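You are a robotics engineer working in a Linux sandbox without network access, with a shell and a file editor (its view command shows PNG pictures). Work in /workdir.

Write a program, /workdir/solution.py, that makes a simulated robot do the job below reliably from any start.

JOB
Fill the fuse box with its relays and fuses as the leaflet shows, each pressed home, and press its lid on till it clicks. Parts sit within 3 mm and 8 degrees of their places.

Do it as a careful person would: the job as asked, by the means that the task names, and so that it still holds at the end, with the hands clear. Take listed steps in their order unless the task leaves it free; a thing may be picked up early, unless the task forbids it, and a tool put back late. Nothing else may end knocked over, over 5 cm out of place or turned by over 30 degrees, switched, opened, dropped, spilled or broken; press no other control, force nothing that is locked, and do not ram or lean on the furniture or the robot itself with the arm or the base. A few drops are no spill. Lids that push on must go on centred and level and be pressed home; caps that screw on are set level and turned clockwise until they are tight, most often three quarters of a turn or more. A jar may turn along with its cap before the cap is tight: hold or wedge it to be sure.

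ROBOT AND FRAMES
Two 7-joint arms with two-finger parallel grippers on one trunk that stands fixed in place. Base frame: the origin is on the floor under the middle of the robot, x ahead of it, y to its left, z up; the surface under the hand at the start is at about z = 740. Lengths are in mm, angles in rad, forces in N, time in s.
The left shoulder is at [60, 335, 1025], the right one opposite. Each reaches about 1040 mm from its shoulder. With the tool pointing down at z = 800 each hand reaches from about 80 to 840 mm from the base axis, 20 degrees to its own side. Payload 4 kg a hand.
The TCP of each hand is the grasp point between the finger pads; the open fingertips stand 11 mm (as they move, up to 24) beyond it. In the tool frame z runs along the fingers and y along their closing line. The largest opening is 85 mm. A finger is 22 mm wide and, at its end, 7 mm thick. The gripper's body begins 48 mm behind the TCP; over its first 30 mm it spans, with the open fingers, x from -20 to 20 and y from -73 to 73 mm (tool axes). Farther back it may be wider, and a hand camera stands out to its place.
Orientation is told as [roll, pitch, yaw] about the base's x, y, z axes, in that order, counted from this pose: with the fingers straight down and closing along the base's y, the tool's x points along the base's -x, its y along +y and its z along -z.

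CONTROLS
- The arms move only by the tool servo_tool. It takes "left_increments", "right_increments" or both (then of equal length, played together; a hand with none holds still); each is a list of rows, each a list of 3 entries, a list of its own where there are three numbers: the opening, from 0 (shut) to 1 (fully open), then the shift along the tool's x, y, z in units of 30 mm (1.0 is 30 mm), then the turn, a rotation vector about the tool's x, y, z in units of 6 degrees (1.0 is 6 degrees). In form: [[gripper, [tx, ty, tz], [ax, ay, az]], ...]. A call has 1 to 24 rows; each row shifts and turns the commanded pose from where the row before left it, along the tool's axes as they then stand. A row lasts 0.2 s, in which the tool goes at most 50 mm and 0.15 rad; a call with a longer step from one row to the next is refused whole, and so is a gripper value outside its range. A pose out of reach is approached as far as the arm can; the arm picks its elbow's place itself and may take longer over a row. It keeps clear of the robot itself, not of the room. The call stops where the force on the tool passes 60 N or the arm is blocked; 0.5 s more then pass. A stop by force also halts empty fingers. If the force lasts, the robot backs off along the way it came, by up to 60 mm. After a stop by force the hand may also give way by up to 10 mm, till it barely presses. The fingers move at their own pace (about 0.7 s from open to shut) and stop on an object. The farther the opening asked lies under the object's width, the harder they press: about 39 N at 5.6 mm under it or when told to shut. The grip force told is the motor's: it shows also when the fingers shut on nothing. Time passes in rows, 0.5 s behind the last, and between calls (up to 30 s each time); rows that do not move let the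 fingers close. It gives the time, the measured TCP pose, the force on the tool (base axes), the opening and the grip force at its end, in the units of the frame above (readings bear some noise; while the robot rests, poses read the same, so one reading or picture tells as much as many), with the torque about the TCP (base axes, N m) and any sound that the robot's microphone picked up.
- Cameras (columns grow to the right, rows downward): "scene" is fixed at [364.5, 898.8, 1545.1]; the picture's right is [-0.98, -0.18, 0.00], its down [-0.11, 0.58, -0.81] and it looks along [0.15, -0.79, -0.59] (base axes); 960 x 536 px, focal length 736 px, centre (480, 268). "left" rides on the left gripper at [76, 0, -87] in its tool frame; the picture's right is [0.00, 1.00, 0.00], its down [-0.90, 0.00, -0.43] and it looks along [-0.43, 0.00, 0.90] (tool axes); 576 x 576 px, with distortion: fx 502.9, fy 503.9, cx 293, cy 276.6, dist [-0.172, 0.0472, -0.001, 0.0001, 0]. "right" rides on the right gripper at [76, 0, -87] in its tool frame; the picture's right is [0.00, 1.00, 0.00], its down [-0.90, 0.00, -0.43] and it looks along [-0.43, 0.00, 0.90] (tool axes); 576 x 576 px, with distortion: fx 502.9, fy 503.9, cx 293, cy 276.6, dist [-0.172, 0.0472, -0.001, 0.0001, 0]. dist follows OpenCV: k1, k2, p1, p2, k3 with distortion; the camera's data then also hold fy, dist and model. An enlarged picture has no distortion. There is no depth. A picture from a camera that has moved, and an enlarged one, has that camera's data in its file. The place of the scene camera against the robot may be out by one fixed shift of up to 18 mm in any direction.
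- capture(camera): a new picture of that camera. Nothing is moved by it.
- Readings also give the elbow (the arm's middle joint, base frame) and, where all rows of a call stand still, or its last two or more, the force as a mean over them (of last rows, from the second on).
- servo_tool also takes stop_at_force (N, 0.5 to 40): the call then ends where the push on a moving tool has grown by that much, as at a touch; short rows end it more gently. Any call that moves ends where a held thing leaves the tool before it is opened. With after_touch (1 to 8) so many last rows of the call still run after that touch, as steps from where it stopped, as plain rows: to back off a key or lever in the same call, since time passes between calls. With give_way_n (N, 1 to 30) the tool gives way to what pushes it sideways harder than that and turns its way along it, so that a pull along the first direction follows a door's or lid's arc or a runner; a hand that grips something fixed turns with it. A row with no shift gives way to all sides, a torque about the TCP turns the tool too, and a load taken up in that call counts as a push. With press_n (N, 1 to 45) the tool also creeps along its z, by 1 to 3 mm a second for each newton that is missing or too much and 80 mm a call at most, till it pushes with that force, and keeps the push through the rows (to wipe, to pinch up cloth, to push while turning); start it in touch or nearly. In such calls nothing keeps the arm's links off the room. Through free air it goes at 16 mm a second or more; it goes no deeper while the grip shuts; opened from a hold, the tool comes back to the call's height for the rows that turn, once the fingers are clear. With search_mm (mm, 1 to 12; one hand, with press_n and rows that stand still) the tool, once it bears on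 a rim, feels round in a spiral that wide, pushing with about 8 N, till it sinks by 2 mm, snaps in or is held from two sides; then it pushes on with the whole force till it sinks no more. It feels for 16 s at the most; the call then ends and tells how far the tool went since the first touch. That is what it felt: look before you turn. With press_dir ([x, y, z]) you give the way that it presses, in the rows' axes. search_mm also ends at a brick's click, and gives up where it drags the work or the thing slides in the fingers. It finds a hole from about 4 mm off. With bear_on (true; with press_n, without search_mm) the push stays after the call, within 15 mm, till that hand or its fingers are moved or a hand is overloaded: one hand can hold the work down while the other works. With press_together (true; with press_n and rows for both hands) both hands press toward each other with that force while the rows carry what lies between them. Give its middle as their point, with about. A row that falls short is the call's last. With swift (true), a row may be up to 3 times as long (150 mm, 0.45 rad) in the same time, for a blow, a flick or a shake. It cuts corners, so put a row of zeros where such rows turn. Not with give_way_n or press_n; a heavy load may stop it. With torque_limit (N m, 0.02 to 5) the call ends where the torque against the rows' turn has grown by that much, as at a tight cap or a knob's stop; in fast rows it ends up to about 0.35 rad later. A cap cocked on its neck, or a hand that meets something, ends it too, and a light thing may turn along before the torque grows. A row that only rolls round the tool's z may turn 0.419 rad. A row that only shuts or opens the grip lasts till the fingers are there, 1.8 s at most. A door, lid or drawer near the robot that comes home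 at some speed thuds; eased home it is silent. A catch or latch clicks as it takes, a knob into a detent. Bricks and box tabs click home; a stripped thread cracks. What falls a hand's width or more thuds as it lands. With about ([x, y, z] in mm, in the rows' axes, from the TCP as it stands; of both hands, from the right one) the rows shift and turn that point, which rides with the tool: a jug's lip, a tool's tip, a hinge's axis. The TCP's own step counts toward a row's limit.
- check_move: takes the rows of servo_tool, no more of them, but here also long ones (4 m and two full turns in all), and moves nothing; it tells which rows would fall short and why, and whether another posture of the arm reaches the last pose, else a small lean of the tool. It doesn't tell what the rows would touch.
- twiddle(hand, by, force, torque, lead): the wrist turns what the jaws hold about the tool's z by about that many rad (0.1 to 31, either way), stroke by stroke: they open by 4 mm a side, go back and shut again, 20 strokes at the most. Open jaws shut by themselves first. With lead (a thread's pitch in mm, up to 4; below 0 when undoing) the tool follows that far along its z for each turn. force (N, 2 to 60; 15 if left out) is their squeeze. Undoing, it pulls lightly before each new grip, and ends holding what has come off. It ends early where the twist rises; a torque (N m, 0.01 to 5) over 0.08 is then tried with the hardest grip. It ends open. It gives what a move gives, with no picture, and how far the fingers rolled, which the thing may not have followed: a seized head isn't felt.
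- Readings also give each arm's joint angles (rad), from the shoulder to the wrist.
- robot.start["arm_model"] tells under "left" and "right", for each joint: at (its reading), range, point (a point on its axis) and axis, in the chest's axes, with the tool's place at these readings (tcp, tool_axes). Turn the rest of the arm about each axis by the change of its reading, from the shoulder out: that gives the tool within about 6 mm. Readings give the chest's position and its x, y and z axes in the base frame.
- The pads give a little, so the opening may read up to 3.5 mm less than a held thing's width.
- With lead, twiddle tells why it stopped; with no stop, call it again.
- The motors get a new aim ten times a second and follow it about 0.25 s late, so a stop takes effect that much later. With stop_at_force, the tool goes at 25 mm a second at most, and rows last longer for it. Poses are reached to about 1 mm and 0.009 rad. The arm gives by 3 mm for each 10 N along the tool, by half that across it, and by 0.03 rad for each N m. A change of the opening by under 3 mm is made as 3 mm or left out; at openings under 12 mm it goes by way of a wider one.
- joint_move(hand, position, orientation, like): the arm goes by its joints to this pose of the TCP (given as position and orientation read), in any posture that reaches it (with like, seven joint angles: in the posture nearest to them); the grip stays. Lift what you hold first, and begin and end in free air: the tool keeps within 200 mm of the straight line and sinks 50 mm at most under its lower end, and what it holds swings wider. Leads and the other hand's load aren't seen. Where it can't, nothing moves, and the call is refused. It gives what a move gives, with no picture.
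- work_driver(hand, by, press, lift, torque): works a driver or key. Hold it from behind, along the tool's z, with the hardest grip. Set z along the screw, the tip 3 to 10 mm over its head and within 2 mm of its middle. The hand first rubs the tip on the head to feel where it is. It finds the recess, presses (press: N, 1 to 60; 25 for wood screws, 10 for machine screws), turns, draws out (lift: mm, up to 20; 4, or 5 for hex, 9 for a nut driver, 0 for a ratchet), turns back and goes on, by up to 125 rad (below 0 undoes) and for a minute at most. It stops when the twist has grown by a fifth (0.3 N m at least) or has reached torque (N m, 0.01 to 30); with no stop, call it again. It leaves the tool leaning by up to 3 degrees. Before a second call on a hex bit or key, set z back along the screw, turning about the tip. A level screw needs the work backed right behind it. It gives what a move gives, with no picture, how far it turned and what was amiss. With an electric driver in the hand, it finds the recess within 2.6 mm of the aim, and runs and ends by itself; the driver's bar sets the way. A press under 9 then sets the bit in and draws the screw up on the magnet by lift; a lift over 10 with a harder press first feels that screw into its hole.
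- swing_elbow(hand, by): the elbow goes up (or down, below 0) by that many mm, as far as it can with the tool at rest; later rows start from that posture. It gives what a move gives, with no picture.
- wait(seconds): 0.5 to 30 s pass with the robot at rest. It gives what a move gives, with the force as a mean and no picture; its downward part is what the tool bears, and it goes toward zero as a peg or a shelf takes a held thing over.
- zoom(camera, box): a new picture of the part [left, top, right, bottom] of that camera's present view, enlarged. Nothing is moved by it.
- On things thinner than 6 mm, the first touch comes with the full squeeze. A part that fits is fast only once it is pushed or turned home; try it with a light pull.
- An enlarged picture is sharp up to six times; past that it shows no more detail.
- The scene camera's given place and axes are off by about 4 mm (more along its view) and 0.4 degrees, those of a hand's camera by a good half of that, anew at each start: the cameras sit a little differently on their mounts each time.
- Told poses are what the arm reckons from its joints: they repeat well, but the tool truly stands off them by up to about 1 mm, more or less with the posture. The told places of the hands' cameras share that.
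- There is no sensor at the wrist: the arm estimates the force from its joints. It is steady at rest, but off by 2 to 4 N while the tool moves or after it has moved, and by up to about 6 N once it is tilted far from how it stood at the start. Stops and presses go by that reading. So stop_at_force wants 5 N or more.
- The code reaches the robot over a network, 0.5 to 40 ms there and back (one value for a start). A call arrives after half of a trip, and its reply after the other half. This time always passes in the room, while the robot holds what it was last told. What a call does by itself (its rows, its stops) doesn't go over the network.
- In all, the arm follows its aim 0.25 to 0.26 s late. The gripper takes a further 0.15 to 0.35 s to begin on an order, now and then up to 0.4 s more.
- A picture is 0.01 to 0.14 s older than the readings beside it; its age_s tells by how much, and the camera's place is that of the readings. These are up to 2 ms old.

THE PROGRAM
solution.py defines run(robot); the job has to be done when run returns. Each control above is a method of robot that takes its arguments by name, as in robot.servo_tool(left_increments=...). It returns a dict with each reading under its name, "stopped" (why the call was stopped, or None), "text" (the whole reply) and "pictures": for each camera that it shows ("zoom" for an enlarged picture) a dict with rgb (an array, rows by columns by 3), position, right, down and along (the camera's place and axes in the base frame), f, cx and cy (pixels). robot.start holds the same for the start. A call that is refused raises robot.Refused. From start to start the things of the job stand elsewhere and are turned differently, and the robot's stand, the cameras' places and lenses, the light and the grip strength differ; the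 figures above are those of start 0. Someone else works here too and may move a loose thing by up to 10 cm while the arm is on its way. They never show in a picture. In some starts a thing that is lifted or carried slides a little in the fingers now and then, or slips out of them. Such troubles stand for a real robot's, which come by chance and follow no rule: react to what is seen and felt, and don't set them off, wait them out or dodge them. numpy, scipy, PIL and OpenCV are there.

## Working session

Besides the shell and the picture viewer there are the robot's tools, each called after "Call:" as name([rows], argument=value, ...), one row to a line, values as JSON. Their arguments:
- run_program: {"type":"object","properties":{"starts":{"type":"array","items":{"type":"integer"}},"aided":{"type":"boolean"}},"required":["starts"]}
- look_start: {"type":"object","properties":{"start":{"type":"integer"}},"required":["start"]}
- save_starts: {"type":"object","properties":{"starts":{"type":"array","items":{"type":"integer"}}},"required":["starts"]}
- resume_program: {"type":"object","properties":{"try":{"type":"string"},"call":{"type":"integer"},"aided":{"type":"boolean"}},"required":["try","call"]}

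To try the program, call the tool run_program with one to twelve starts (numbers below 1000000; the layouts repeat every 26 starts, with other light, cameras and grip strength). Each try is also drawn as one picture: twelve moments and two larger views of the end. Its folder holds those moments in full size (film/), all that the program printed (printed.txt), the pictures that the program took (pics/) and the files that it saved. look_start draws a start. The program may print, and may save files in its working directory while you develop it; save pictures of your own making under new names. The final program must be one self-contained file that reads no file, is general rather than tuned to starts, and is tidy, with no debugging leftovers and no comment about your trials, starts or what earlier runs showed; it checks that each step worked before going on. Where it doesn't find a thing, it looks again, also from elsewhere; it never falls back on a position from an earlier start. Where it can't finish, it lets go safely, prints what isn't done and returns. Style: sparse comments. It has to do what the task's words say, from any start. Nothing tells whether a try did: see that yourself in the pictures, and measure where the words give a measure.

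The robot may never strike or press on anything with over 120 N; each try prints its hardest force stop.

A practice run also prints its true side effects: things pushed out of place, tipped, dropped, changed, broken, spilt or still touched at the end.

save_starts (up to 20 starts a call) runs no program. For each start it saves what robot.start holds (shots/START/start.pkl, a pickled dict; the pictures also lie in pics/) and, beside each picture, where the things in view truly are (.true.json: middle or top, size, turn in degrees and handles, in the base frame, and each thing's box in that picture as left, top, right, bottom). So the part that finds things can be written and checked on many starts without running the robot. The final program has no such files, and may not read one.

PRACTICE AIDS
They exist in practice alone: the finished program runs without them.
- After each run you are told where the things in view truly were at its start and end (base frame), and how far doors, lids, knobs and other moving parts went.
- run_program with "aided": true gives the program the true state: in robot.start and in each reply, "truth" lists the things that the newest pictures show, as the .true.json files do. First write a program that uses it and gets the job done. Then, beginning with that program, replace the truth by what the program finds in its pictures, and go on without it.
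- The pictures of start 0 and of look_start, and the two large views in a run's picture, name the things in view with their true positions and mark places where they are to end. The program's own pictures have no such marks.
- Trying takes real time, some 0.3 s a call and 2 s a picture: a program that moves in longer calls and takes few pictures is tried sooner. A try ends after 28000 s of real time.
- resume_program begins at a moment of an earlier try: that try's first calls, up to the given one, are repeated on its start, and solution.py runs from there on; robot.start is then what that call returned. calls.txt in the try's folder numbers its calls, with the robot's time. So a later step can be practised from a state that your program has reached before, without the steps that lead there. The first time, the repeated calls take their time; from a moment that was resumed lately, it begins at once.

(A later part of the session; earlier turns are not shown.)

```bash
cd /workdir; cat src/c_view.py src/d_box.py
```

```text
# ---------------------------------------------------------------- pictures

def sample(image, pixels):
    flat = np.asarray(pixels, np.float32).reshape(-1, 2)
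    padded = np.resize(flat, (len(flat) // 1024 + 1, 1024, 2))
    values = cv2.remap(image, padded, None, cv2.INTER_LINEAR, borderMode=cv2.BORDER_REPLICATE)
    return values.reshape(-1, *image.shape[2:])[:len(flat)].reshape(*np.shape(pixels)[:-1], *image.shape[2:])


class View:
    def __init__(self, picture, arm):
        self.arm, self.rgb = arm, picture["rgb"]
        self.f, self.centre = picture["f"], np.array([picture["cx"], picture["cy"]]) - 0.5
        self.size = self.rgb.shape[0]
        self.tool = arm.pose
        self.fingers = [b.at(self.tool) for b in fingers(arm.width)]
        self.place()

    def place(self):
        self.camera = self.tool @ CAMERA @ Pose(self.arm.mount_error[:3], turn(self.arm.mount_error[3:]))

    @cached_property
    def tones(self):
        return np.sqrt(cv2.GaussianBlur(self.rgb.astype(np.float32), (0, 0), 0.8) + 10)

    @cached_property
    def open(self):
        """The part of the picture that the hand's own fingers leave free."""
        mask = np.zeros((self.size, self.size), np.uint8)
        mask[3:-3, 3:-3] = 1
        return mask * (1 - self.cover([b.grown(1) for b in self.fingers]))

    def cover(self, blocks):
        mask = np.zeros((self.size, self.size), np.uint8)
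        for b in blocks:
            pixels = np.clip(self.project(b.corners()), -3e4, 3e4)
            cv2.fillConvexPoly(mask, cv2.convexHull(np.round(pixels * 8).astype(np.int32)), 1, shift=3)
        return mask

    def project(self, points):
        v = (points - self.camera.p) @ self.camera.R
        return self.centre + self.f * v[..., :2] / np.maximum(v[..., 2:], 1e-3)

    def rays(self, pixels):
        xy = (np.asarray(pixels, float) - self.centre) / self.f
        return unit(np.concatenate([xy, np.ones_like(xy[..., :1])], -1) @ self.camera.R.T)

    def window(self, shape):
        """The rectangle of the picture that a block may cover, and the rays through it."""
        corners = shape.corners()
        pixels = self.project(corners)
        if ((corners - self.camera.p) @ self.camera.R[:, 2]).min() < 1:
            pixels = np.array([[0, 0], [self.size, self.size]])
        (left, top), (right, bottom) = (np.clip(ends, 0, self.size).astype(int) for ends in (pixels.min(0), pixels.max(0) + 2))
        return np.s_[top:bottom, left:right], self.rays(np.mgrid[left:right, top:bottom].T)

    def on_level(self, pixels, height):
        rays = self.rays(pixels)
        return self.camera.p + rays * (height - self.camera.p[2]) / np.minimum(rays[..., 2:], -1e-3)

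    def scale(self, point):
        """Pixels to the millimetre at a point."""
        return self.f / np.maximum((point - self.camera.p) @ self.camera.R[:, 2], 1)

    def shows(self, points, screens=()):
        return (sample(self.open, self.project(points)) > 0) & ~hidden(self.camera.p, points, screens)

    def edges(self, points, along, reach, bright=None):
        """Seeks edges within reach (mm) of points: gives each one's pixel, way across and contrast."""
        pixels = self.project(points)
        way = unit(self.project(points + 0.1 * along) - pixels)
        across = way[:, ::-1] * [-1, 1]
        span = max(2.0, reach * self.scale(points.mean(0)))
        steps = np.linspace(-span - 1, span + 1, 2 * int(min(span * 1.5, 24)) + 5)
        line = pixels[:, None] + across[:, None] * steps[:, None]
        profile = np.mean([sample(self.tones, line + k * way[:, None]) for k in (-1.5, 0, 1.5)], 0)
        slope = profile[:, 2:] - profile[:, :-2]
        if bright is None:
            slope = np.linalg.norm(slope, axis=-1)
        else:
            sense = np.sign(np.sum((self.project(points + 0.1 * bright) - pixels) * across, -1))
            slope = np.maximum(slope.max(-1) * (sense[:, None] > 0), -slope.min(-1) * (sense[:, None] < 0)).clip(0)
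        steps, rows = steps[1:-1], np.arange(len(points))
        peaks = slope[:, 1:-1] * (slope[:, 1:-1] >= np.maximum(slope[:, :-2], slope[:, 2:]))
        best = 1 + np.argmax(np.sqrt(peaks) * np.exp(-0.5 * (steps[1:-1] / span) ** 2), 1)
        a, b, c = (slope[rows, best + k] for k in (-1, 0, 1))
        offset = steps[best] + (steps[1] - steps[0]) * np.clip(0.5 * (a - c) / np.minimum(a - 2 * b + c, -1e-6), -1, 1)
        return pixels + across * offset[:, None], way, peaks[rows, best - 1]

    def planes(self, pixels, way):
        return unit(np.cross(self.rays(pixels), self.rays(pixels + way)))


def view_pose(target, azimuth, incline, distance, roll=0.0):
    """The tool pose whose camera faces the target, which shows above the fingers."""
    ray = spin(Z, azimuth) @ spin(Y, -incline) @ -Z
    R = frame(ray, spin(Z, azimuth) @ Y) @ spin(Z, roll) @ spin(X, -7)
    return Pose(target - distance * ray, R) @ CAMERA.inverse()


def solve(jacobian, misses, weights, prior_misses, prior_spread):
    """One weighted least-squares step with a Gaussian prior."""
    stiffness = np.diag(1 / np.square(prior_spread)) if np.ndim(prior_spread) == 1 else np.linalg.inv(prior_spread)
    weighted = jacobian.T * weights
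    return -np.linalg.solve(weighted @ jacobian + stiffness, weighted @ misses + stiffness @ prior_misses)


def gap_between(pose, other):
    return np.r_[pose.p - other.p, turn_of(pose.R @ other.R.T)]


# ---------------------------------------------------------------- the kit

# Kit frame: the middle of the fuse box's top, x to the rear. Rectangles are given by middle and size.
BOX_TOP, HOLDER_LEVEL, BOARD_LEVEL, TABLE_LEVEL = 784.0, -19.0, -36.0, -44.0
MARKS = ([(-60.5, y, 3.5, 14) for y in range(-75, 76, 25)] + [(-13, y, 1.8, 12) for y in (-76, 76)]
         + [(27.5, y, 1.8, 22) for y in (-66, -22, 22, 66)])
POCKETS = ([(64.3, y, 24, 20) for y in (168, 218, 268, 318)] + [(6.25, y, 10, 30) for y in (248, 286, 324)]
           + [(6.25, y, 20, 10.5) for y in (166, 206)])
SMALL_POCKETS = [(-51.7, y, 20, 6) for y in range(160, 329, 28)]
BOARD = block((-104, 115), (-352.5, 352.5), (TABLE_LEVEL, BOARD_LEVEL))
BOARD_LABEL = block((-101.5, -89.5), (241, 346), (BOARD_LEVEL - 1, BOARD_LEVEL + 0.1))
HOLDER = block((-74, 88.5), (145, 345), (BOARD_LEVEL, HOLDER_LEVEL))
FUSE_BOX = [block((-65, 65), (-95, 95), (-10, 0)), block((-69, 69), (-99, 99), (BOARD_LEVEL, -10))]
FITTINGS = ([block((53 * i, 76 * i), (84 * j, 107 * j), (BOARD_LEVEL, -28)) for i in (-1, 1) for j in (-1, 1)]
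            + [block((69, 82), (-38, -24), (-27, -13))])


def outline(rectangles, level=0.0, pitch=1.5, bright=1):
    """Points on the edges of flat rectangles, with the way along each edge and the way to its bright side."""
    rows = []
    for x, y, dx, dy in rectangles:
        for inward, along, depth, length in ((X, Y, dx, dy), (Y, X, dy, dx)):
            count = int((length - 1.5) / pitch) + 1
            for side, s in itertools.product((-1, 1), (np.arange(count) - (count - 1) / 2) * pitch):
                rows.append([[x, y, level] + along * s - side * inward * depth / 2, along, side * bright * inward])
    return np.array(rows).transpose(1, 0, 2)


MARK_EDGES = outline(MARKS)
HOLDER_EDGES = np.hstack([outline(POCKETS, HOLDER_LEVEL, 4, -1),
                          outline([(*HOLDER.pose.p[:2], *2 * HOLDER.half[:2])], HOLDER_LEVEL, 6)])


def flatten(view, pose, x, y):
    """The picture laid out on the xy plane of a pose, and where it is in sight."""
    points = pose(np.stack(np.meshgrid(x, y, 0, indexing="ij"), -1)[:, :, 0])
    pixels = view.project(points)
    return sample(view.rgb, pixels).astype(np.float32), sample(view.open, pixels) > 0


def mark_pattern(x, y):
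    pattern = np.zeros((len(x), len(y)), np.float32)
    for mx, my, dx, dy in MARKS:
        pattern += np.outer(np.clip(dx / 2 + 0.5 - np.abs(x - mx), 0, 1), np.clip(dy / 2 + 0.5 - np.abs(y - my), 0, 1))
    return cv2.GaussianBlur(pattern, (0, 0), 1)


def match_box(view, guess, reach, turns=(0,), depths=(0,)):
    """Slides the pattern of marks over the picture: gives the likeness and the pose."""
    pattern = mark_pattern(np.arange(-64, 65), np.arange(-92, 93))
    found = []
    for degrees, depth in itertools.product(turns, depths):
        pose = Pose(guess.p + depth * unit(guess.p - view.camera.p), guess.R @ spin(Z, degrees))
        image, seen = flatten(view, pose, np.arange(-64 - reach, 65 + reach), np.arange(-92 - reach, 93 + reach))
        light = image.max(-1)
        light = np.where(seen, light, np.percentile(light, 25)).astype(np.float32)
        light = cv2.morphologyEx(light, cv2.MORPH_OPEN, np.ones((1, 9)))
        _, likeness, _, (j, i) = cv2.minMaxLoc(cv2.matchTemplate(light, pattern, cv2.TM_CCOEFF_NORMED))
        found.append((likeness, pose @ Pose([i - reach, j - reach, 0])))
    return max(found, key=lambda f: f[0])


def sight(view, pose, edges, reach, screens=()):
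    """The points of these edges that show clearly, and the planes (camera frame) in which they are seen."""
    points, along, bright = edges[:, view.shows(pose(edges[0]), screens)]
    if len(points) < 12:
        return np.zeros((0, 3)), np.zeros((0, 3))
    pixels, way, contrast = view.edges(pose(points), along @ pose.R.T, reach, bright @ pose.R.T)
    clear = contrast > 0.4 * np.median(contrast) + 0.2
    return points[clear], view.planes(pixels[clear], way[clear]) @ view.camera.R


def fit_edges(views, edges, guess, spread, reaches, screens=()):
    """The pose near the guess that puts the edges where the pictures show them, and the share that agrees."""
    pose = guess
    for reach in reaches:
        sightings = [sight(view, pose, edges, reach, screens) for view in views]
        points = np.vstack([s[0] for s in sightings])
        planes = np.vstack([s[1] @ view.camera.R.T for s, view in zip(sightings, views)])
        eyes = np.repeat([view.camera.p for view in views], [len(s[0]) for s in sightings], 0)
        for _ in range(3):
            world = pose(points)
            misses = np.sum(planes * (world - eyes), -1)
            weights = 4 / (1 + (misses / (0.3 * reach)) ** 2)
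            pose = pose.nudged(solve(np.c_[planes, np.cross(world - pose.p, planes)], misses, weights,
                                     gap_between(pose, guess), spread))
    return pose, np.sum(np.abs(misses) < 0.5 * reach) / edges.shape[1]


def calibrate(views, kit):
    """Finds the kit and how each camera sits on its mount from pictures of the marks and the holder."""
    edges = np.hstack([MARK_EDGES, HOLDER_EDGES])
    seen = {}
    for view in views:
        if view.shows(kit(MARK_EDGES[0])).mean() > 0.5 and angle(view.camera.p - kit.p, Z) < 52:
            guess = match_box(view, kit, 14, (-0.7, 0, 0.7), range(-8, 9, 2))[1]
            pose, share = fit_edges([view], MARK_EDGES, guess, np.r_[3, 3, 3, [0.02] * 3], (1.6, 1.2, 0.8))
            if share > 0.4:
                seen[view] = sight(view, pose, MARK_EDGES, 0.6)
    arms = sorted({view.arm for view in views}, key=lambda arm: arm.name)
    if any(sum(view.arm is arm for view in seen) < 2 for arm in arms):
        raise Trouble("the marks on the fuse box are not clear enough")
    level = Pose(kit.p, frame(Z, kit.R[:, 0]))
    spread = np.r_[50, 50, 0.25, 2e-4, 2e-4, 1, [1.4, 1.4, 3.5, 0.003, 0.003, 0.003] * len(arms)]
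    for reach in (9, 9, 3, 2, 1.5, 1, 1):
        rows, misses, weights = [], [], []
        for view in views:
            points, planes = seen.get(view, (np.zeros((0, 3)),) * 2)
            if reach < 9:
                more = sight(view, kit, edges if reach < 2 else HOLDER_EDGES, reach, [b.at(kit) for b in FUSE_BOX])
                points, planes = more if reach < 2 else (np.vstack([points, more[0]]), np.vstack([planes, more[1]]))
            world, planes, first = kit(points), planes @ view.camera.R.T, 6 + 6 * arms.index(view.arm)
            row = np.zeros((len(points), len(spread)))
            row[:, :6] = np.c_[planes, np.cross(world - kit.p, planes)]
            row[:, first:first + 6] = -np.c_[planes @ view.camera.R, np.cross(world - view.camera.p, planes) @ view.camera.R]
            rows.append(row)
            misses.append(np.sum(planes * (world - view.camera.p), -1))
            weights.append(60 / (100 + len(points)) / (1 + (misses[-1] / (0.6 * reach)) ** 2))
        mounts = [arm.mount_error for arm in arms]
        step = solve(np.vstack(rows), np.concatenate(misses), np.concatenate(weights),
                     np.concatenate([gap_between(kit, level)] + mounts), spread)
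        kit = kit.nudged(step[:6])
        for k, arm in enumerate(arms):
            arm.mount_error = arm.mount_error + step[6 + 6 * k:12 + 6 * k]
        for view in views:
            view.place()
    DEBUG("calibration", kit.p, turn_of(kit.R) * 1e3, [(a.name[0], a.mount_error * [1, 1, 1, 1e3, 1e3, 1e3]) for a in arms], np.array([np.median(abs(m)) for m in misses if len(m)]))
    return kit
```

```bash
cd /workdir; cat src/e_parts.py
```

```text
# ---------------------------------------------------------------- the parts

@dataclass(eq=False)
class Kind:
    """A part's frame lies in the middle of its body and is turned like the kit's once it is seated."""
    name: str
    half: np.ndarray
    pin_length: float = 0.0
    pins: tuple = ()
    sunk: float = 0.0
    mark: tuple = ()
    trim: str = "metal"

    @cached_property
    def blocks(self):
        ends = np.array([np.array([x, y, 0]) + side * way * width / 2 for x, y, way, width in self.pins for side in (-1, 1)])
        body = Block(Pose([0, 0, 0]), self.half)
        if not self.pins:
            return [body, LID_HANDLE]
        low, high = ends.min(0) - 0.4, ends.max(0) + 0.4
        return [body, block((low[0], high[0]), (low[1], high[1]), (-self.half[2] - self.pin_length, -self.half[2]))]

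    @cached_property
    def skin(self):
        """Points all over the body and the pins."""
        grid = np.stack(np.meshgrid(*[np.linspace(-1, 1, int(20 * h / self.radius) + 3) for h in self.half]), -1).reshape(-1, 3)
        pins = [np.array([x, y, -self.half[2] - t * self.pin_length]) + way * s * width
                for x, y, way, width in self.pins for t in (0.3, 0.6, 1) for s in (-0.45, 0, 0.45)]
        return np.vstack([grid[np.abs(grid).max(1) == 1] * self.half] + pins)

    @cached_property
    def likenesses(self):
        """The turns that leave the body looking much the same."""
        turns = Rotation.create_group("O").as_matrix().round()
        return turns[np.abs(np.abs(turns) @ self.half - self.half).max(1) < 1.6]

    @property
    def radius(self):
        return np.linalg.norm(self.half)


CUBE = Kind("cube relay", np.array([14, 14, 12.5]), 11, ((8, 0, Y, 6.3), (0, 8.4, X, 6.3), (0, -8.4, X, 6.3), (-8, 0, X, 6.3)),
            mark=(-11.2, 0, 2.7, 23))
SLIM = Kind("slim relay", np.array([11.5, 7.5, 12.5]), 11,
            ((7.15, 4.15, X, 4.8), (7.15, -4.15, X, 4.8), (1.2, 0, Y, 6.3), (-6.5, 0, X, 6.3)), mark=(-8.7, 0, 2.7, 10.4))
LARGE = Kind("large fuse", np.array([4.5, 14.5, 10.8]), 12.7, ((0, 8.1, Y, 8), (0, -8.1, Y, 8)), sunk=4.6)
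SMALL = Kind("small fuse", np.array([9.55, 2.55, 6.15]), 6.5, ((4.7, 0, X, 5.2), (-4.7, 0, X, 5.2)), sunk=2.9)
LID = Kind("lid", np.array([68.5, 98.5, 20.5]), sunk=10, mark=(-37.5, 0, 20, 70.5), trim="yellow")
LID_HANDLE = block((-8, 8), (-28, 28), (20.5, 34.5))

# The leaflet's steps: kind, colour and place on the fuse box.
STEPS = [[(CUBE, colour, 43.2, y) for colour, y in zip(("black", "dark green", "black", "grey"), (66, 22, -22, -66))],
         [(SLIM, "blue", 0.2, 76), (SLIM, "brown", 0.2, -76)],
         [(LARGE, "orange", 0.2, 40), (LARGE, "red", 0.2, 0), (LARGE, "green", 0.2, -40)],
         [(SMALL, colour, -38.8, y) for colour, y in
          zip(("red", "blue", "yellow", "white", "red", "purple", "blue"), range(75, -76, -25))]]


@dataclass(eq=False)
class Part:
    kind: Kind
    colour: str
    place: tuple = (0, 0)
    pose: Pose = None
    match: float = 0.0
    lead: float = 0.0
    seated: bool = False

    def blocks(self, pose=None):
        return [b.at(pose or self.pose) for b in self.kind.blocks]

    def __str__(self):
        return f"{self.colour} {self.kind.name}"


# ---------------------------------------------------------------- colours

# Colour (the table's green is 1), the usual spread of its shading, the share in deep shade and the share in glare.
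PAINTS = {"black": ((0.34, 0.34, 0.35), 0.25, 0.4, 0.05), "grey": ((0.95, 0.97, 1.0), 0.13, 0.5, 0.05),
          "dark green": ((0.31, 0.71, 0.47), 0.15, 0.5, 0.2), "green": ((0.31, 1.04, 0.5), 0.15, 0.4, 0.3),
          "blue": ((0.35, 0.67, 1.22), 0.15, 0.4, 0.3), "brown": ((0.77, 0.52, 0.37), 0.15, 0.4, 0.2),
          "orange": ((1.45, 0.8, 0.22), 0.15, 0.4, 0.3), "red": ((1.3, 0.33, 0.3), 0.15, 0.4, 0.3),
          "yellow": ((1.44, 1.23, 0.24), 0.15, 0.4, 0.3), "purple": ((0.9, 0.5, 1.15), 0.15, 0.4, 0.3),
          "white": ((1.46, 1.44, 1.39), 0.13, 0.3, 0.2), "metal": ((1.42, 1.39, 1.35), 0.3, 0.5, 0.1),
          "table": ((0.83, 1.0, 0.895), 0.13, 0.2, 0.0), "board": ((0.36, 0.58, 0.86), 0.18, 0.3, 0.03),
          "holder": ((1.33, 1.33, 1.33), 0.14, 0.1, 0.0), "plain": ((1.1, 1.1, 1.11), 0.3, 0.6, 0.0),
          "shade": ((0.55, 0.57, 0.6), 0.3, 0.4, 0.0)}
PAINT_NAMES = list(PAINTS) + ["any"]
GRID = (140, 140, 36)


def colour_cells(rgb):
    r, g, b = np.moveaxis(rgb, -1, 0)
    index = [(r - g + 1.2) / 0.02, ((r + g) / 2 - b + 1.2) / 0.02, (r + g + b) / 0.18]
    return np.ravel_multi_index([i.astype(np.int32) for i in index], GRID, mode="clip")


@cache
def palette():
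    """For each paint, how likely each colour cell is."""
    rng, count, rows = np.random.default_rng(0), 200_000, []
    for colour, spread, shaded, glaring in PAINTS.values():
        shade = np.where(rng.random(count) < shaded, rng.uniform(0.3, 1, count), np.abs(rng.normal(1, spread, count)))
        glare = rng.exponential(0.025, count) * glaring + (rng.random(count) < glaring) * rng.exponential(0.7, count) ** 2
        lit = (np.outer(shade, colour) * rng.normal(1, 0.017 if spread < 0.3 else 0.03, (count, 3))) ** 2.2 + glare[:, None]
        seen = np.minimum(lit ** (1 / 2.2), rng.uniform(1.4, 2.1, (count, 1))) + rng.normal(0, 0.012, (count, 3))
        counts = np.bincount(colour_cells(seen), minlength=np.prod(GRID)).reshape(GRID).astype(np.float32)
        rows.append((0.95 * ndimage.gaussian_filter(counts, 0.7) + 0.05 * ndimage.gaussian_filter(counts, 2.5)).ravel() / count)
    return np.array(rows + [np.mean(rows, 0)])


class Reading:
    """A picture set against the known scenery: what each pixel should show, and how likely its colour is there."""

    def __init__(self, view, scenery):
        self.view = view
        names = np.full((view.size, view.size), PAINT_NAMES.index("any"))
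        self.depth = np.full(names.shape, 5000, np.float32)
        for shape, paint in scenery:
            window, rays = view.window(shape)
            depth = shape.hit(view.camera.p, rays)
            nearer = depth < self.depth[window]
            names[window][nearer], self.depth[window][nearer] = PAINT_NAMES.index(paint), depth[nearer]
        self.names = names
        rgb = cv2.GaussianBlur(view.rgb.astype(np.float32), (0, 0), 0.7)
        rgb /= 1 + (view.arm.cast - 1) * np.clip((255 - rgb.min(-1, keepdims=True)) / 50, 0, 1)
        plain = {paint: rgb[::4, ::4][((names == PAINT_NAMES.index(paint)) & (view.open > 0))[::4, ::4]].sum(-1)
                 / sum(PAINTS[paint][0]) for paint in ("table", "board", "holder")}
        levels = np.concatenate(list(plain.values()))
        self.rgb = rgb / (np.percentile(levels, 60) if len(levels) > 1500 else 1.1 * np.mean(rgb))
        self.cells = colour_cells(self.rgb)
        slack = int(np.clip(1.1 * view.f / np.median(self.depth), 1, 12))
        self.usual = np.max([palette()[np.roll(names, shift, (0, 1)), self.cells]
                             for shift in ((0, 0), (slack, slack), (slack, -slack), (-slack, slack), (-slack, -slack))], 0)

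    def favour(self, paint, against=None, window=np.s_[:, :]):
        """From -1 to 1: how much better the paint explains each pixel than the scenery does."""
        cells = self.cells[window]
        usual = self.usual[window] if against is None else palette()[PAINT_NAMES.index(against), cells]
        own = palette()[PAINT_NAMES.index(paint), cells] + 2e-7
        usual = np.minimum(usual, 1.5e-3) if paint in ("white", "grey") else usual
        odds = own / (usual + 0.3 * palette()[-1, cells] + 2e-7)
        return np.tanh(np.log(odds) / 2.5) * self.view.open[window]


# ---------------------------------------------------------------- finding a part's pose

@cache
def body_samples(kind):
    """Points on the three faces and nine edges that show from the side of +x, +y and +z."""
    nodes, shares = np.polynomial.legendre.leggauss(4)
    faces, edges = [], []
    for i, j, k in ((0, 1, 2), (1, 2, 0), (2, 0, 1)):
        u, v, w = np.eye(3)[[i, j, k]]
        faces += [[*kind.half * (u + a * v + b * w), i, p * q * kind.half[j] * kind.half[k]]
                  for (a, p), (b, q) in itertools.product(zip(nodes, shares), repeat=2)]
        edges += [[*(kind.half - 0.2) * (t * u + a * v + b * w), i, kind.half[i] / 3 * (0.6 if a == b else 1)]
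                  for a, b in ((1, 1), (1, -1), (-1, 1)) for t in np.linspace(-0.8, 0.8, 6)]
    return np.array(faces, np.float32), np.array(edges, np.float32)


@cache
def trim_samples(kind):
    """Points on the faces and edges of the pins and of the mark on the head."""
    faces, edges, length = [], [], kind.pin_length
    for x, y, way, width in kind.pins:
        root, axis = np.array([x, y, -kind.half[2]]), int(way[1])
        for t in (0.2, 0.5, 0.75):
            faces += [[*root + way * s * width - Z * t * length, 1 - axis, width * length / 6] for s in (-0.25, 0.25)]
            edges += [[*root + way * s * width - Z * t * length, 2, length / 4] for s in (-0.5, 0.5)]
        edges.append([*root - Z * length, axis, width / 2])
    if kind.mark:
        x, _, depth, width = kind.mark
        for y in np.linspace(-0.4, 0.4, 5) * width:
            faces.append([x, y, kind.half[2] + 0.05, 2, 0.6 * depth * width])
            edges += [[x + s * depth, y, kind.half[2] + 0.05, 1, width / 5] for s in (-0.5, 0.5)]
    return np.array(faces, np.float32), np.array(edges, np.float32)


def edge_field(rgb, blur):
    """Thin edges, each given as twice the angle that it runs at."""
    tones = cv2.GaussianBlur(np.sqrt(rgb + 0.1), (0, 0), 0.9) * 300
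    dx, dy = (cv2.Sobel(tones, cv2.CV_32F, *order) for order in ((1, 0), (0, 1)))
    strength = np.sqrt(np.sum(dx ** 2 + dy ** 2, -1))
    grain = np.median(strength) + 4
    thin = cv2.Canny(dx.astype(np.int16), dy.astype(np.int16), grain, 1.5 * grain, L2gradient=True) > 0
    field = np.dstack([np.sum(dy ** 2 - dx ** 2, -1), -2 * np.sum(dx * dy, -1)])
    field *= (thin / (strength ** 2 + (4 * grain) ** 2))[..., None]
    return cv2.GaussianBlur(field, (0, 0), blur) * 2.5 * blur


class Evidence:
    """Patches of several pictures about one place, to judge poses of a part by."""

    def __init__(self, readings, part, place, sharpness, others=()):
        self.kind = kind = part.kind
        reach = kind.radius * 1.25 + kind.pin_length + 6
        size = int(2 * reach * sharpness)
        layers, self.matrices, self.eyes = [], [], []
        for reading in readings:
            view = reading.view
            zoom = sharpness / view.scale(place)
            warp = np.c_[zoom * np.eye(2), size / 2 - zoom * view.project(place)]
            window = view.window(Block(Pose(place, view.camera.R), np.array([reach + 2, reach + 2, 0])))[0]
            if view.open[window].size == 0 or not view.shows(place + CORNERS * kind.half.min()).any():
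                continue
            local = warp + np.c_[np.zeros((2, 2)), zoom * np.array([window[1].start, window[0].start])]

            def cut(image, how=cv2.INTER_LINEAR, border=cv2.BORDER_CONSTANT):
                image = cv2.GaussianBlur(image, (0, 0), 0.4 / zoom) if zoom < 0.7 and how != cv2.INTER_NEAREST else image
                return cv2.warpAffine(image, local, (size, size), flags=how, borderMode=border)

            depth, taken = reading.depth.copy(), np.zeros(reading.depth.shape, bool)
            for shape in others:
                area, rays = view.window(shape)
                hit = shape.hit(view.camera.p, rays)
                taken[area] |= np.isfinite(hit)
                depth[area] = np.minimum(depth[area], hit)
            maps = [reading.favour(part.colour, None, window), reading.favour(kind.trim, None, window),
                    reading.favour(kind.trim, part.colour, window)]
            maps = cut(np.dstack([np.where(taken[window], np.minimum(m, 0), m) for m in maps]))
            free = cut(view.open[window].astype(np.float32), cv2.INTER_NEAREST)
            edges = edge_field(cut(reading.rgb[window], cv2.INTER_CUBIC, cv2.BORDER_REPLICATE).clip(0), 1.7) * free[..., None]
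            maps = cv2.GaussianBlur(maps, (0, 0), 1.5)
            layer = np.dstack([maps, cut(depth[window], cv2.INTER_NEAREST) * free, edges])
            layers.append(np.pad(layer[1:-1, 1:-1], ((1, 1), (1, 1), (0, 0))))
            lens = np.r_[warp, [[0, 0, 1]]] @ np.array([[view.f, 0, view.centre[0]], [0, view.f, view.centre[1]], [0, 0, 1]])
            self.matrices.append(lens @ view.camera.R.T)
            self.eyes.append(view.camera.p)
        self.size, self.sharpness, self.count = size, sharpness, len(layers)
        self.usual = 40 * np.prod(kind.half) ** (2 / 3) * self.count
        if layers:
            atlas = np.vstack(layers).astype(np.float32)
            self.fills, self.lines = np.ascontiguousarray(atlas[..., :4]), np.ascontiguousarray(atlas[..., [4, 5, 3]])
            self.matrices, self.eyes = np.array(self.matrices), np.array(self.eyes)

    def look_up(self, atlas, axes, origin, eye, points):
        x, y, z = np.moveaxis((axes.reshape(-1, 3) @ points.T).reshape(*origin.shape, -1) + origin[..., None], 2, 0)
        rows = np.clip(y / z, 0, self.size - 1) + np.arange(self.count, dtype=np.float32)[:, None] * self.size
        values = cv2.remap(atlas, (x / z).reshape(len(x), -1), rows.reshape(len(x), -1), cv2.INTER_LINEAR).reshape(*x.shape, -1)
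        far = np.linalg.norm(eye, axis=-1, keepdims=True)
        return values, values[..., -1] > far - (eye / far) @ points.T - 1.5

    def match(self, pose):
        got, most = self.tally(pose.p[None], pose.R[None], True)
        return float(got[0] / max(most[0], 0.1 * self.usual))

    def score(self, p, R, trim, penalty, bar=0.0):
        return self.tally(p, R, trim, bar)[0] / self.usual - penalty(p, R)

    def tally(self, p, R, trim, bar=0.0):
        """Per pose: the evidence for it and the evidence that a perfect match would give."""
        half = self.kind.half.astype(np.float32)
        eye = np.einsum("nvi,nij->nvj", self.eyes - p[:, None], R).astype(np.float32)
        axes = (self.matrices @ R[:, None]).astype(np.float32)
        origin = np.einsum("vij,nvj->nvi", self.matrices, p[:, None] - self.eyes).astype(np.float32)
        du, dv = np.moveaxis((axes[:, :, :2] - (origin[..., :2] / origin[..., 2:])[..., None] * axes[:, :, 2:]), 2, 0)
        square = du ** 2 + dv ** 2 + 1e-6
        cos, sin, stretch = (du ** 2 - dv ** 2) / square, 2 * du * dv / square, np.sqrt(square) / origin[..., 2:] / self.sharpness
        facing = np.abs(eye) / np.linalg.norm(eye, axis=-1, keepdims=True)
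        per_length = 0.4 * np.sqrt(np.prod(half) ** (2 / 3) * 4)
        got, most = 0, 0
        sets = [(body_samples(self.kind), axes * np.sign(eye)[:, :, None], np.abs(eye))]
        for k, ((faces, edges), mirrored, sight_from) in enumerate(sets + ([(trim_samples(self.kind), axes, eye)] if trim else [])):
            values, clear = self.look_up(self.fills, mirrored, origin, sight_from, faces[:, :3])
            area, fill = facing[..., faces[:, 3].astype(int)] * faces[:, 4], values[..., k]
            if k:
                before, behind = self.body_along(eye, faces[:, :3])
                area, fill = area * ~before, np.where(behind, values[..., 2], fill) - 0.25
            got += np.sum(area * np.where(clear, fill, np.maximum(fill, 0)), (1, 2))
            most += np.sum(area * np.where(clear, 1, np.maximum(fill, 0)), (1, 2))
            values, clear = self.look_up(self.lines, mirrored, origin, sight_from, edges[:, :3])
            axis = edges[:, 3].astype(int)
            length = per_length * stretch[..., axis] * edges[:, 4] * clear
            if k:
                length *= 0.5 * ~self.body_along(eye, edges[:, :3])[0]
            got += np.sum(length * (values[..., 0] * cos[..., axis] + values[..., 1] * sin[..., axis] - 0.15), (1, 2))
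            most += np.sum(length * 0.6, (1, 2))
            got -= 0 if k else bar * most
        return got, most

    def body_along(self, eye, points):
        """Whether the body lies before and whether it lies behind each point, as seen from the eye."""
        inverse = 1 / (eye[:, :, None] + 1e-6)
        a, b = (-self.kind.half - points) * inverse, (self.kind.half - points) * inverse
        enter, leave = np.minimum(a, b).max(-1), np.maximum(a, b).min(-1)
        return (enter < leave) & (enter > 0), (enter < leave) & (enter <= 0)


def evolve(score, p, R, schedule, rng):
    """Moves each of the best poses toward the best of its random neighbours, round after round."""
    shares = unit(np.log(8.5 / np.arange(1, 9))) ** 2
    for keep, shift, twist in schedule:
        if keep < len(p):
            best = np.argsort(-score(p, R))[:keep]
            p, R = p[best], R[best]
        steps = rng.normal(size=(len(p), 16, 6)) * np.repeat([shift, twist], 3)
        steps = np.concatenate([steps, -steps, 0 * steps[:, :1]], 1)
        marks = score((p[:, None] + steps[..., :3]).reshape(-1, 3),
                      turn(steps[..., 3:].reshape(-1, 3)) @ np.repeat(R, 33, 0)).reshape(len(p), -1)
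        step = shares @ np.take_along_axis(steps, np.argsort(-marks, 1)[:, :8, None], 1)
        p, R = p + step[:, :3], turn(step[:, 3:]) @ R
    order = np.argsort(-score(p, R))
    return p[order], R[order]
```

```bash
cd /workdir; cat src/f_scene.py
```

```text
# ---------------------------------------------------------------- the scene

TABLE_X, TABLE_Y = (-370, 330), (-560, 540)
LID_EDGES = outline([LID.mark], LID.half[2], 2)
TABLE = block((-900, 900), (-900, 900), (TABLE_LEVEL - 200, TABLE_LEVEL))
LEAFLET = block((0, 30), (-210, 210), (0, 297))


def slab(x, y, dx, dy, level):
    return block((x - dx / 2, x + dx / 2), (y - dy / 2, y + dy / 2), (level - 0.5, level))


class Relief:
    """The height of the scene on a grid in the kit's frame."""
    STEP, LOW, HIGH = 0.5, np.array([-420, -620]), np.array([400, 620])

    def __init__(self, kit):
        self.kit = kit
        self.height = np.full(((self.HIGH - self.LOW) / self.STEP).astype(int), TABLE_LEVEL, np.float32)

    def add(self, shape, carve=None):
        shape = shape.at(self.kit.inverse())
        corners = shape.corners()[:, :2]
        (i0, j0), (i1, j1) = (np.clip((ends - self.LOW) / self.STEP + 0.5, 0, self.height.shape).astype(int)
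                              for ends in (corners.min(0), corners.max(0)))
        if carve is not None:
            self.height[i0:i1, j0:j1] = carve
            return
        xy = self.LOW + (np.moveaxis(np.mgrid[i0:i1, j0:j1], 0, -1) + 0.5) * self.STEP
        sky = np.array([0, 0, 1e6])
        rays = unit(np.dstack([xy, np.zeros(xy.shape[:2])]) - sky)
        self.height[i0:i1, j0:j1] = np.maximum(self.height[i0:i1, j0:j1], sky[2] + rays[..., 2] * shape.hit(sky, rays))

    def grown(self, margin):
        other = copy.copy(self)
        disc = cv2.getStructuringElement(cv2.MORPH_ELLIPSE, (2 * round(abs(margin) / self.STEP) + 1,) * 2)
        other.height = (cv2.dilate if margin > 0 else cv2.erode)(self.height, disc)
        return other

    def clearance(self, points):
        local = (points - self.kit.p) @ self.kit.R
        i, j = np.moveaxis(((local[..., :2] - self.LOW) / self.STEP).astype(int), -1, 0)
        return local[..., 2] - self.height.ravel()[np.ravel_multi_index((i, j), self.height.shape, mode="clip")]


class Scene:
    def __init__(self, kit):
        self.kit, self.box = kit, kit
        self.leaflet, self.lid = None, Part(LID, "black")
        self.parts = [Part(kind, colour, (x, y)) for step in STEPS for kind, colour, x, y in step]
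        self.rng = np.random.default_rng(0)
        self.ground = Relief(kit)
        self.ground.add(BOARD.at(kit))
        self.floor = self.ground.grown(-1.5)
        for shape in [HOLDER] + FUSE_BOX + FITTINGS:
            self.ground.add(shape.at(kit))
        for pockets, floor in ((POCKETS, BOARD_LEVEL), (SMALL_POCKETS, HOLDER_LEVEL - 9.5)):
            for pocket in pockets:
                self.ground.add(slab(*pocket, 0).at(kit), floor)
        self.core, self.reach = self.ground.grown(-1.5), self.ground.grown(4)

    def seat(self, part):
        return self.box @ Pose([*part.place, part.kind.half[2] - part.kind.sunk])

    def scenery(self, without=None):
        fixed = [(block(TABLE_X, TABLE_Y, (TABLE_LEVEL - 1, TABLE_LEVEL)), "table"), (BOARD, "board"),
                 (BOARD_LABEL, "plain"), (HOLDER, "shade"),
                 (slab(*HOLDER.pose.p[:2], *2 * HOLDER.half[:2], HOLDER_LEVEL + 0.05), "holder")]
        fixed += [(slab(*pocket, HOLDER_LEVEL + 0.1), "shade") for pocket in POCKETS + SMALL_POCKETS]
        fixed += [(shape, "plain") for shape in FITTINGS]
        shapes = [(shape.at(self.kit), paint) for shape, paint in fixed] + [(shape.at(self.box), "black") for shape in FUSE_BOX]
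        if self.leaflet:
            shapes.append((LEAFLET.at(self.leaflet), "any"))
        if self.lid.pose and without is not self.lid:
            shapes += [(shape, "black") for shape in self.lid.blocks()]
            shapes.append((slab(*LID.mark, LID.half[2] + 0.1).at(self.lid.pose), "yellow"))
        return shapes

    def read(self, views, without=None, hand=()):
        return [Reading(view, self.scenery(without) + [(shape, "shade") for shape in hand]) for view in views]

    def others(self, part):
        shapes = [b.grown(2 if other is self.lid else 0.4)
                  for other in self.parts + [self.lid] if other.pose and other is not part for b in other.blocks()]
        return shapes + [LEAFLET.at(self.leaflet).grown(5)] if self.leaflet else shapes

    def room(self, tools, shapes, margin=0.0, without=None):
        """How far a hand stays from everything at these poses, with the things widened by a margin."""
        fixed = [b.grown([margin, margin, 0]) for b in [TABLE, BOARD, HOLDER] + FUSE_BOX + FITTINGS]
        room = gap(fixed, shapes, self.kit.inverse() @ tools)
        if self.leaflet:
            room = np.minimum(room, gap([LEAFLET.grown(10 + margin)], shapes, self.leaflet.inverse() @ tools))
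        for part in self.parts + [self.lid]:
            if part.pose and part is not without:
                near = np.linalg.norm(tools.p - part.pose.p, axis=1) < 170 + part.kind.radius
                if near.any():
                    blocks = [b.grown([margin, margin, 0] if part.seated else margin) for b in part.kind.blocks]
                    room[near] = np.minimum(room[near], gap(blocks, shapes, part.pose.inverse() @ tools[near]))
        return room

    def balance(self, readings):
        """Sets each camera's colour cast by the table."""
        for arm in {reading.view.arm for reading in readings}:
            table = np.vstack([r.rgb[(r.names == PAINT_NAMES.index("table")) & (r.view.open > 0)][::50]
                               for r in readings if r.view.arm is arm]) + 0.01
            arm.cast = arm.cast * (np.median(table / table[:, 1:2], 0) / PAINTS["table"][0]).astype(np.float32)

    def find_leaflet(self, readings):
        x, y = np.arange(100, 340, 2), np.arange(-440, 440, 2)
        points = self.kit(np.stack(np.meshgrid(x, y, TABLE_LEVEL + 1, indexing="ij"), -1)[:, :, 0])
        paper = self.votes(readings, points, lambda r: r.favour("holder"))
        foot = np.zeros((21, 231), np.float32)
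        foot[:10], foot[10:, :10], foot[10:, -10:], foot[10:15, 10:-10] = -1, -1, -1, 2
        found = []
        for degrees in range(-20, 21):
            warp = cv2.getRotationMatrix2D((len(y) / 2, len(x) / 2), -degrees, 1)
            turned = cv2.warpAffine(paper.clip(0), warp, paper.shape[::-1])
            _, likeness, _, (j, i) = cv2.minMaxLoc(cv2.matchTemplate(turned, foot, cv2.TM_CCORR))
            j, i = cv2.invertAffineTransform(warp) @ [j + 115, i + 9.5, 1]
            found.append((likeness, self.kit @ Pose([x[0] + 2 * i, y[0] + 2 * j, TABLE_LEVEL], spin(Z, degrees) @ spin(Y, 30))))
        likeness, self.leaflet = max(found, key=lambda f: f[0])
        return likeness

    @staticmethod
    def votes(readings, points, image, sights=None):
        total, count = -0.2, 1
        for reading, (pixels, seen) in zip(readings, sights or Scene.sights(readings, points)):
            total, count = total + seen * sample(image(reading).astype(np.float32), pixels), count + seen
        return (total / count).astype(np.float32)

    @staticmethod
    def sights(readings, points):
        result = []
        for reading in readings:
            pixels = reading.view.project(points).astype(np.float32)
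            result.append((pixels, (sample(reading.view.open, pixels) > 0)
                           & (sample(reading.depth, pixels) > np.linalg.norm(points - reading.view.camera.p, axis=-1) - 4)))
        return result

    def likely_places(self, readings, points, sights, part):
        """The spots where most pictures show a patch of the part's size and colour."""
        others = self.others(part)

        def patches(reading):
            blur = 0.2 * part.kind.radius * reading.view.scale(points.mean((0, 1, 2)))
            favour = np.minimum(reading.favour(part.colour), 1 - reading.view.cover(others))
            return cv2.GaussianBlur(favour, (0, 0), np.clip(blur, 1, 25))

        votes = self.votes(readings, points, patches, sights)
        flat = votes.max(-1)
        peaks = np.argwhere((flat == ndimage.maximum_filter(flat, 2 * int(part.kind.radius / 5) + 1)) & (flat > -0.25))
        return [points[ij][votes[ij].argmax()] for ij in sorted(map(tuple, peaks), key=lambda ij: -flat[ij])]

    def locate(self, readings, missing, x=(-290, 240), y=(-440, 480)):
        """Seeks the missing parts in a stretch of the kit's frame, the bigger ones first."""
        levels = [-41.5, -37, -33, -28, -23, -17.5, -12, -6, 3, 12]
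        points = self.kit(np.stack(np.meshgrid(np.arange(*x, 3), np.arange(*y, 3), levels, indexing="ij"), -1))
        sights = self.sights(readings, points)
        for kind, (extra, least) in itertools.product((CUBE, SLIM, LARGE, SMALL), ((1, 0.42), (7, 0.2))):
            wanted, fits = [part for part in missing if part.kind is kind and not part.pose], []
            for colour, part in {part.colour: part for part in wanted}.items():
                count = sum(other.colour == colour for other in wanted)
                for place in self.likely_places(readings, points, sights, part)[:count + extra]:
                    fits.append((*self.fit(readings, part, place), colour))
            for pose, match, colour in sorted(fits, key=lambda fit: -fit[1]):
                part = next((part for part in wanted if part.colour == colour and not part.pose), None)
                if part and match > least and all(shape.distance(pose.p) > 1 for shape in self.others(part)):
                    part.pose, part.match = pose, match
            DEBUG(kind.name, [(c, None if p is None else p.p.round().tolist(), round(float(m), 2)) for p, m, c in fits]) if fits else 0

    def find(self, views, part, *stretch):
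        if part is self.lid:
            self.find_lid(self.read(views))
        elif len(views) > 1:
            self.locate(self.read(views), [other for other in self.parts if not other.pose], *stretch)

    def find_lid(self, readings):
        """Finds the lid as a large dark patch, then fits its body and its label."""
        x, y = np.arange(-290, 280, 4), np.arange(-560, 520, 4)
        points = self.kit(np.stack(np.meshgrid(x, y, BOARD_LEVEL + 2 * LID.half[2], indexing="ij"), -1)[:, :, 0])
        others = self.others(self.lid) + [b.at(self.kit).grown(3) for b in FUSE_BOX]
        dark = self.votes(readings, points, lambda r: np.minimum(r.favour("black"), 1 - r.view.cover(others)))
        place = points[np.unravel_index(cv2.blur(dark, (30, 30)).argmax(), dark.shape)] - Z * LID.half[2]
        evidence = Evidence(readings, self.lid, place, 1.0, others)
        if evidence.count < 2:
            return False
        R = spin(Z, self.rng.uniform(0, 360, 3000))
        score = partial(evidence.score, trim=True, penalty=lambda p, R: 0.01 * (np.abs(p[:, 2] - place[2]) + angle(R[..., 2], Z)))
        p, R = evolve(score, place + self.rng.normal(0, [20, 20, 0], (len(R), 3)), R,
                      [(keep, 5 * s, 0.04 * s) for keep, s in ((30, 1), (20, 1), (10, 0.7), (6, 0.5), (3, 0.3), (1, 0.2))], self.rng)
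        self.lid.match = evidence.match(Pose(p[0], R[0]))
        self.lid.pose = Pose(p[0], R[0]) if self.lid.match > 0.35 else None
        return self.lid.pose is not None

    def unrest(self, kind, p, R):
        """A cost for poses that sink into the ground, float over it or stand askew."""
        hull = np.vstack([np.array(list(itertools.product((-1, 0, 1), repeat=3))) * kind.half, kind.blocks[-1].corners()])
        points = p[:, None] + hull @ R.transpose(0, 2, 1)
        gaps, floor = self.core.clearance(points), self.floor.clearance(points[:, 27:]).min(1)
        askew = np.degrees(np.arccos(np.abs(R[:, 2]).max(1).clip(0, 1)))
        return (0.04 * np.clip(-gaps[:, :27].min(1) - 1, 0, 4) + 0.003 * np.clip(-gaps[:, 27:].min(1) - 1, 0, 4)
                + 0.03 * np.clip(-floor - 1, 0, 4) + 0.02 * np.clip(self.reach.clearance(points).min(1) - 1.5, 0, 4)
                + 0.004 * np.clip(gaps.min(1) - 1, 0, 4) + 0.025 * askew / (askew + 8))

    def fit(self, readings, part, place):
        """The part's pose near a place, however it lies, and how well the pictures bear it out."""
        kind, rng = part.kind, self.rng
        evidence = Evidence(readings, part, place, 24 / kind.radius ** 0.9, self.others(part))
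        if evidence.count < min(3, len(readings)):
            return None, 0
        penalty = partial(self.unrest, kind)
        flat = spin(Z, rng.uniform(0, 360, 500)) @ Rotation.create_group("O").as_matrix()[rng.integers(24, size=500)]
        R = np.vstack([flat, Rotation.random(700, rng).as_matrix()])
        p = place + rng.normal(0, 0.1 * kind.radius, (len(R), 3))
        size = kind.radius / 12
        p, R = evolve(partial(evidence.score, trim=False, penalty=penalty), p, R,
                      [(keep, size * s, 0.13 * s) for keep, s in ((40, 1.5), (30, 1.3), (20, 1), (14, 0.8), (8, 0.6), (5, 0.5), (3, 0.4))], rng)
        R = np.vstack([r @ kind.likenesses for r in R[:2]])
        p = np.repeat(p[:2], len(kind.likenesses), 0)
        p, R = evolve(partial(evidence.score, trim=True, penalty=penalty), p, R,
                      [(keep, size * s, 0.1 * s) for keep, s in ((16, 0.6), (12, 0.5), (6, 0.4), (4, 0.3), (2, 0.2), (1, 0.15))], rng)
        pose = Pose(p[0], R[0])
        return pose, evidence.match(pose) - 2 * penalty(p[:1], R[:1])[0]

    def refine(self, readings, part, guess, penalty, loose=1.0, turns=None, drops=(0,)):
        """Sharpens a pose by close pictures. Gives the pose, the match and the lead over other ways round."""
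        kind = part.kind
        turns = kind.likenesses if turns is None else turns

        def alike(R, other):
            return (angle(R[..., 2], other[:, 2]) < 40) & ((angle(R[..., 0], other[:, 0]) < 40) | (not kind.mark))

        def cost(p, R):
            return penalty(p, R) + min(part.lead, 0.06) * ~alike(R, guess.R)

        p, R = np.repeat(guess.p - np.outer(drops, Z), len(turns), 0), np.tile(guess.R @ turns, (len(drops), 1, 1))
        size = np.sqrt(kind.radius / 12)
        for sharpness, schedule in ((24, [(32, 1.2 * loose), (24, 0.8 * loose), (16, 0.6), (12, 0.5)]),
                                    (52, [(12, 0.4), (8, 0.3), (8, 0.2), (8, 0.12), (8, 0.08)])):
            evidence = Evidence(readings, part, p[0], sharpness / kind.radius ** 0.8, self.others(part))
            if not evidence.count:
                return guess, 0, 0
            score = partial(evidence.score, trim=True, penalty=cost, bar=0.4)
            p, R = evolve(score, p, R, [(keep, size * s, 0.1 * s / size) for keep, s in schedule], self.rng)
        marks, pose = score(p, R), Pose(p[0], R[0])
        return pose, evidence.match(pose), marks[0] - np.max(marks[~alike(R, pose.R)], initial=marks[0] - 0.1)
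```

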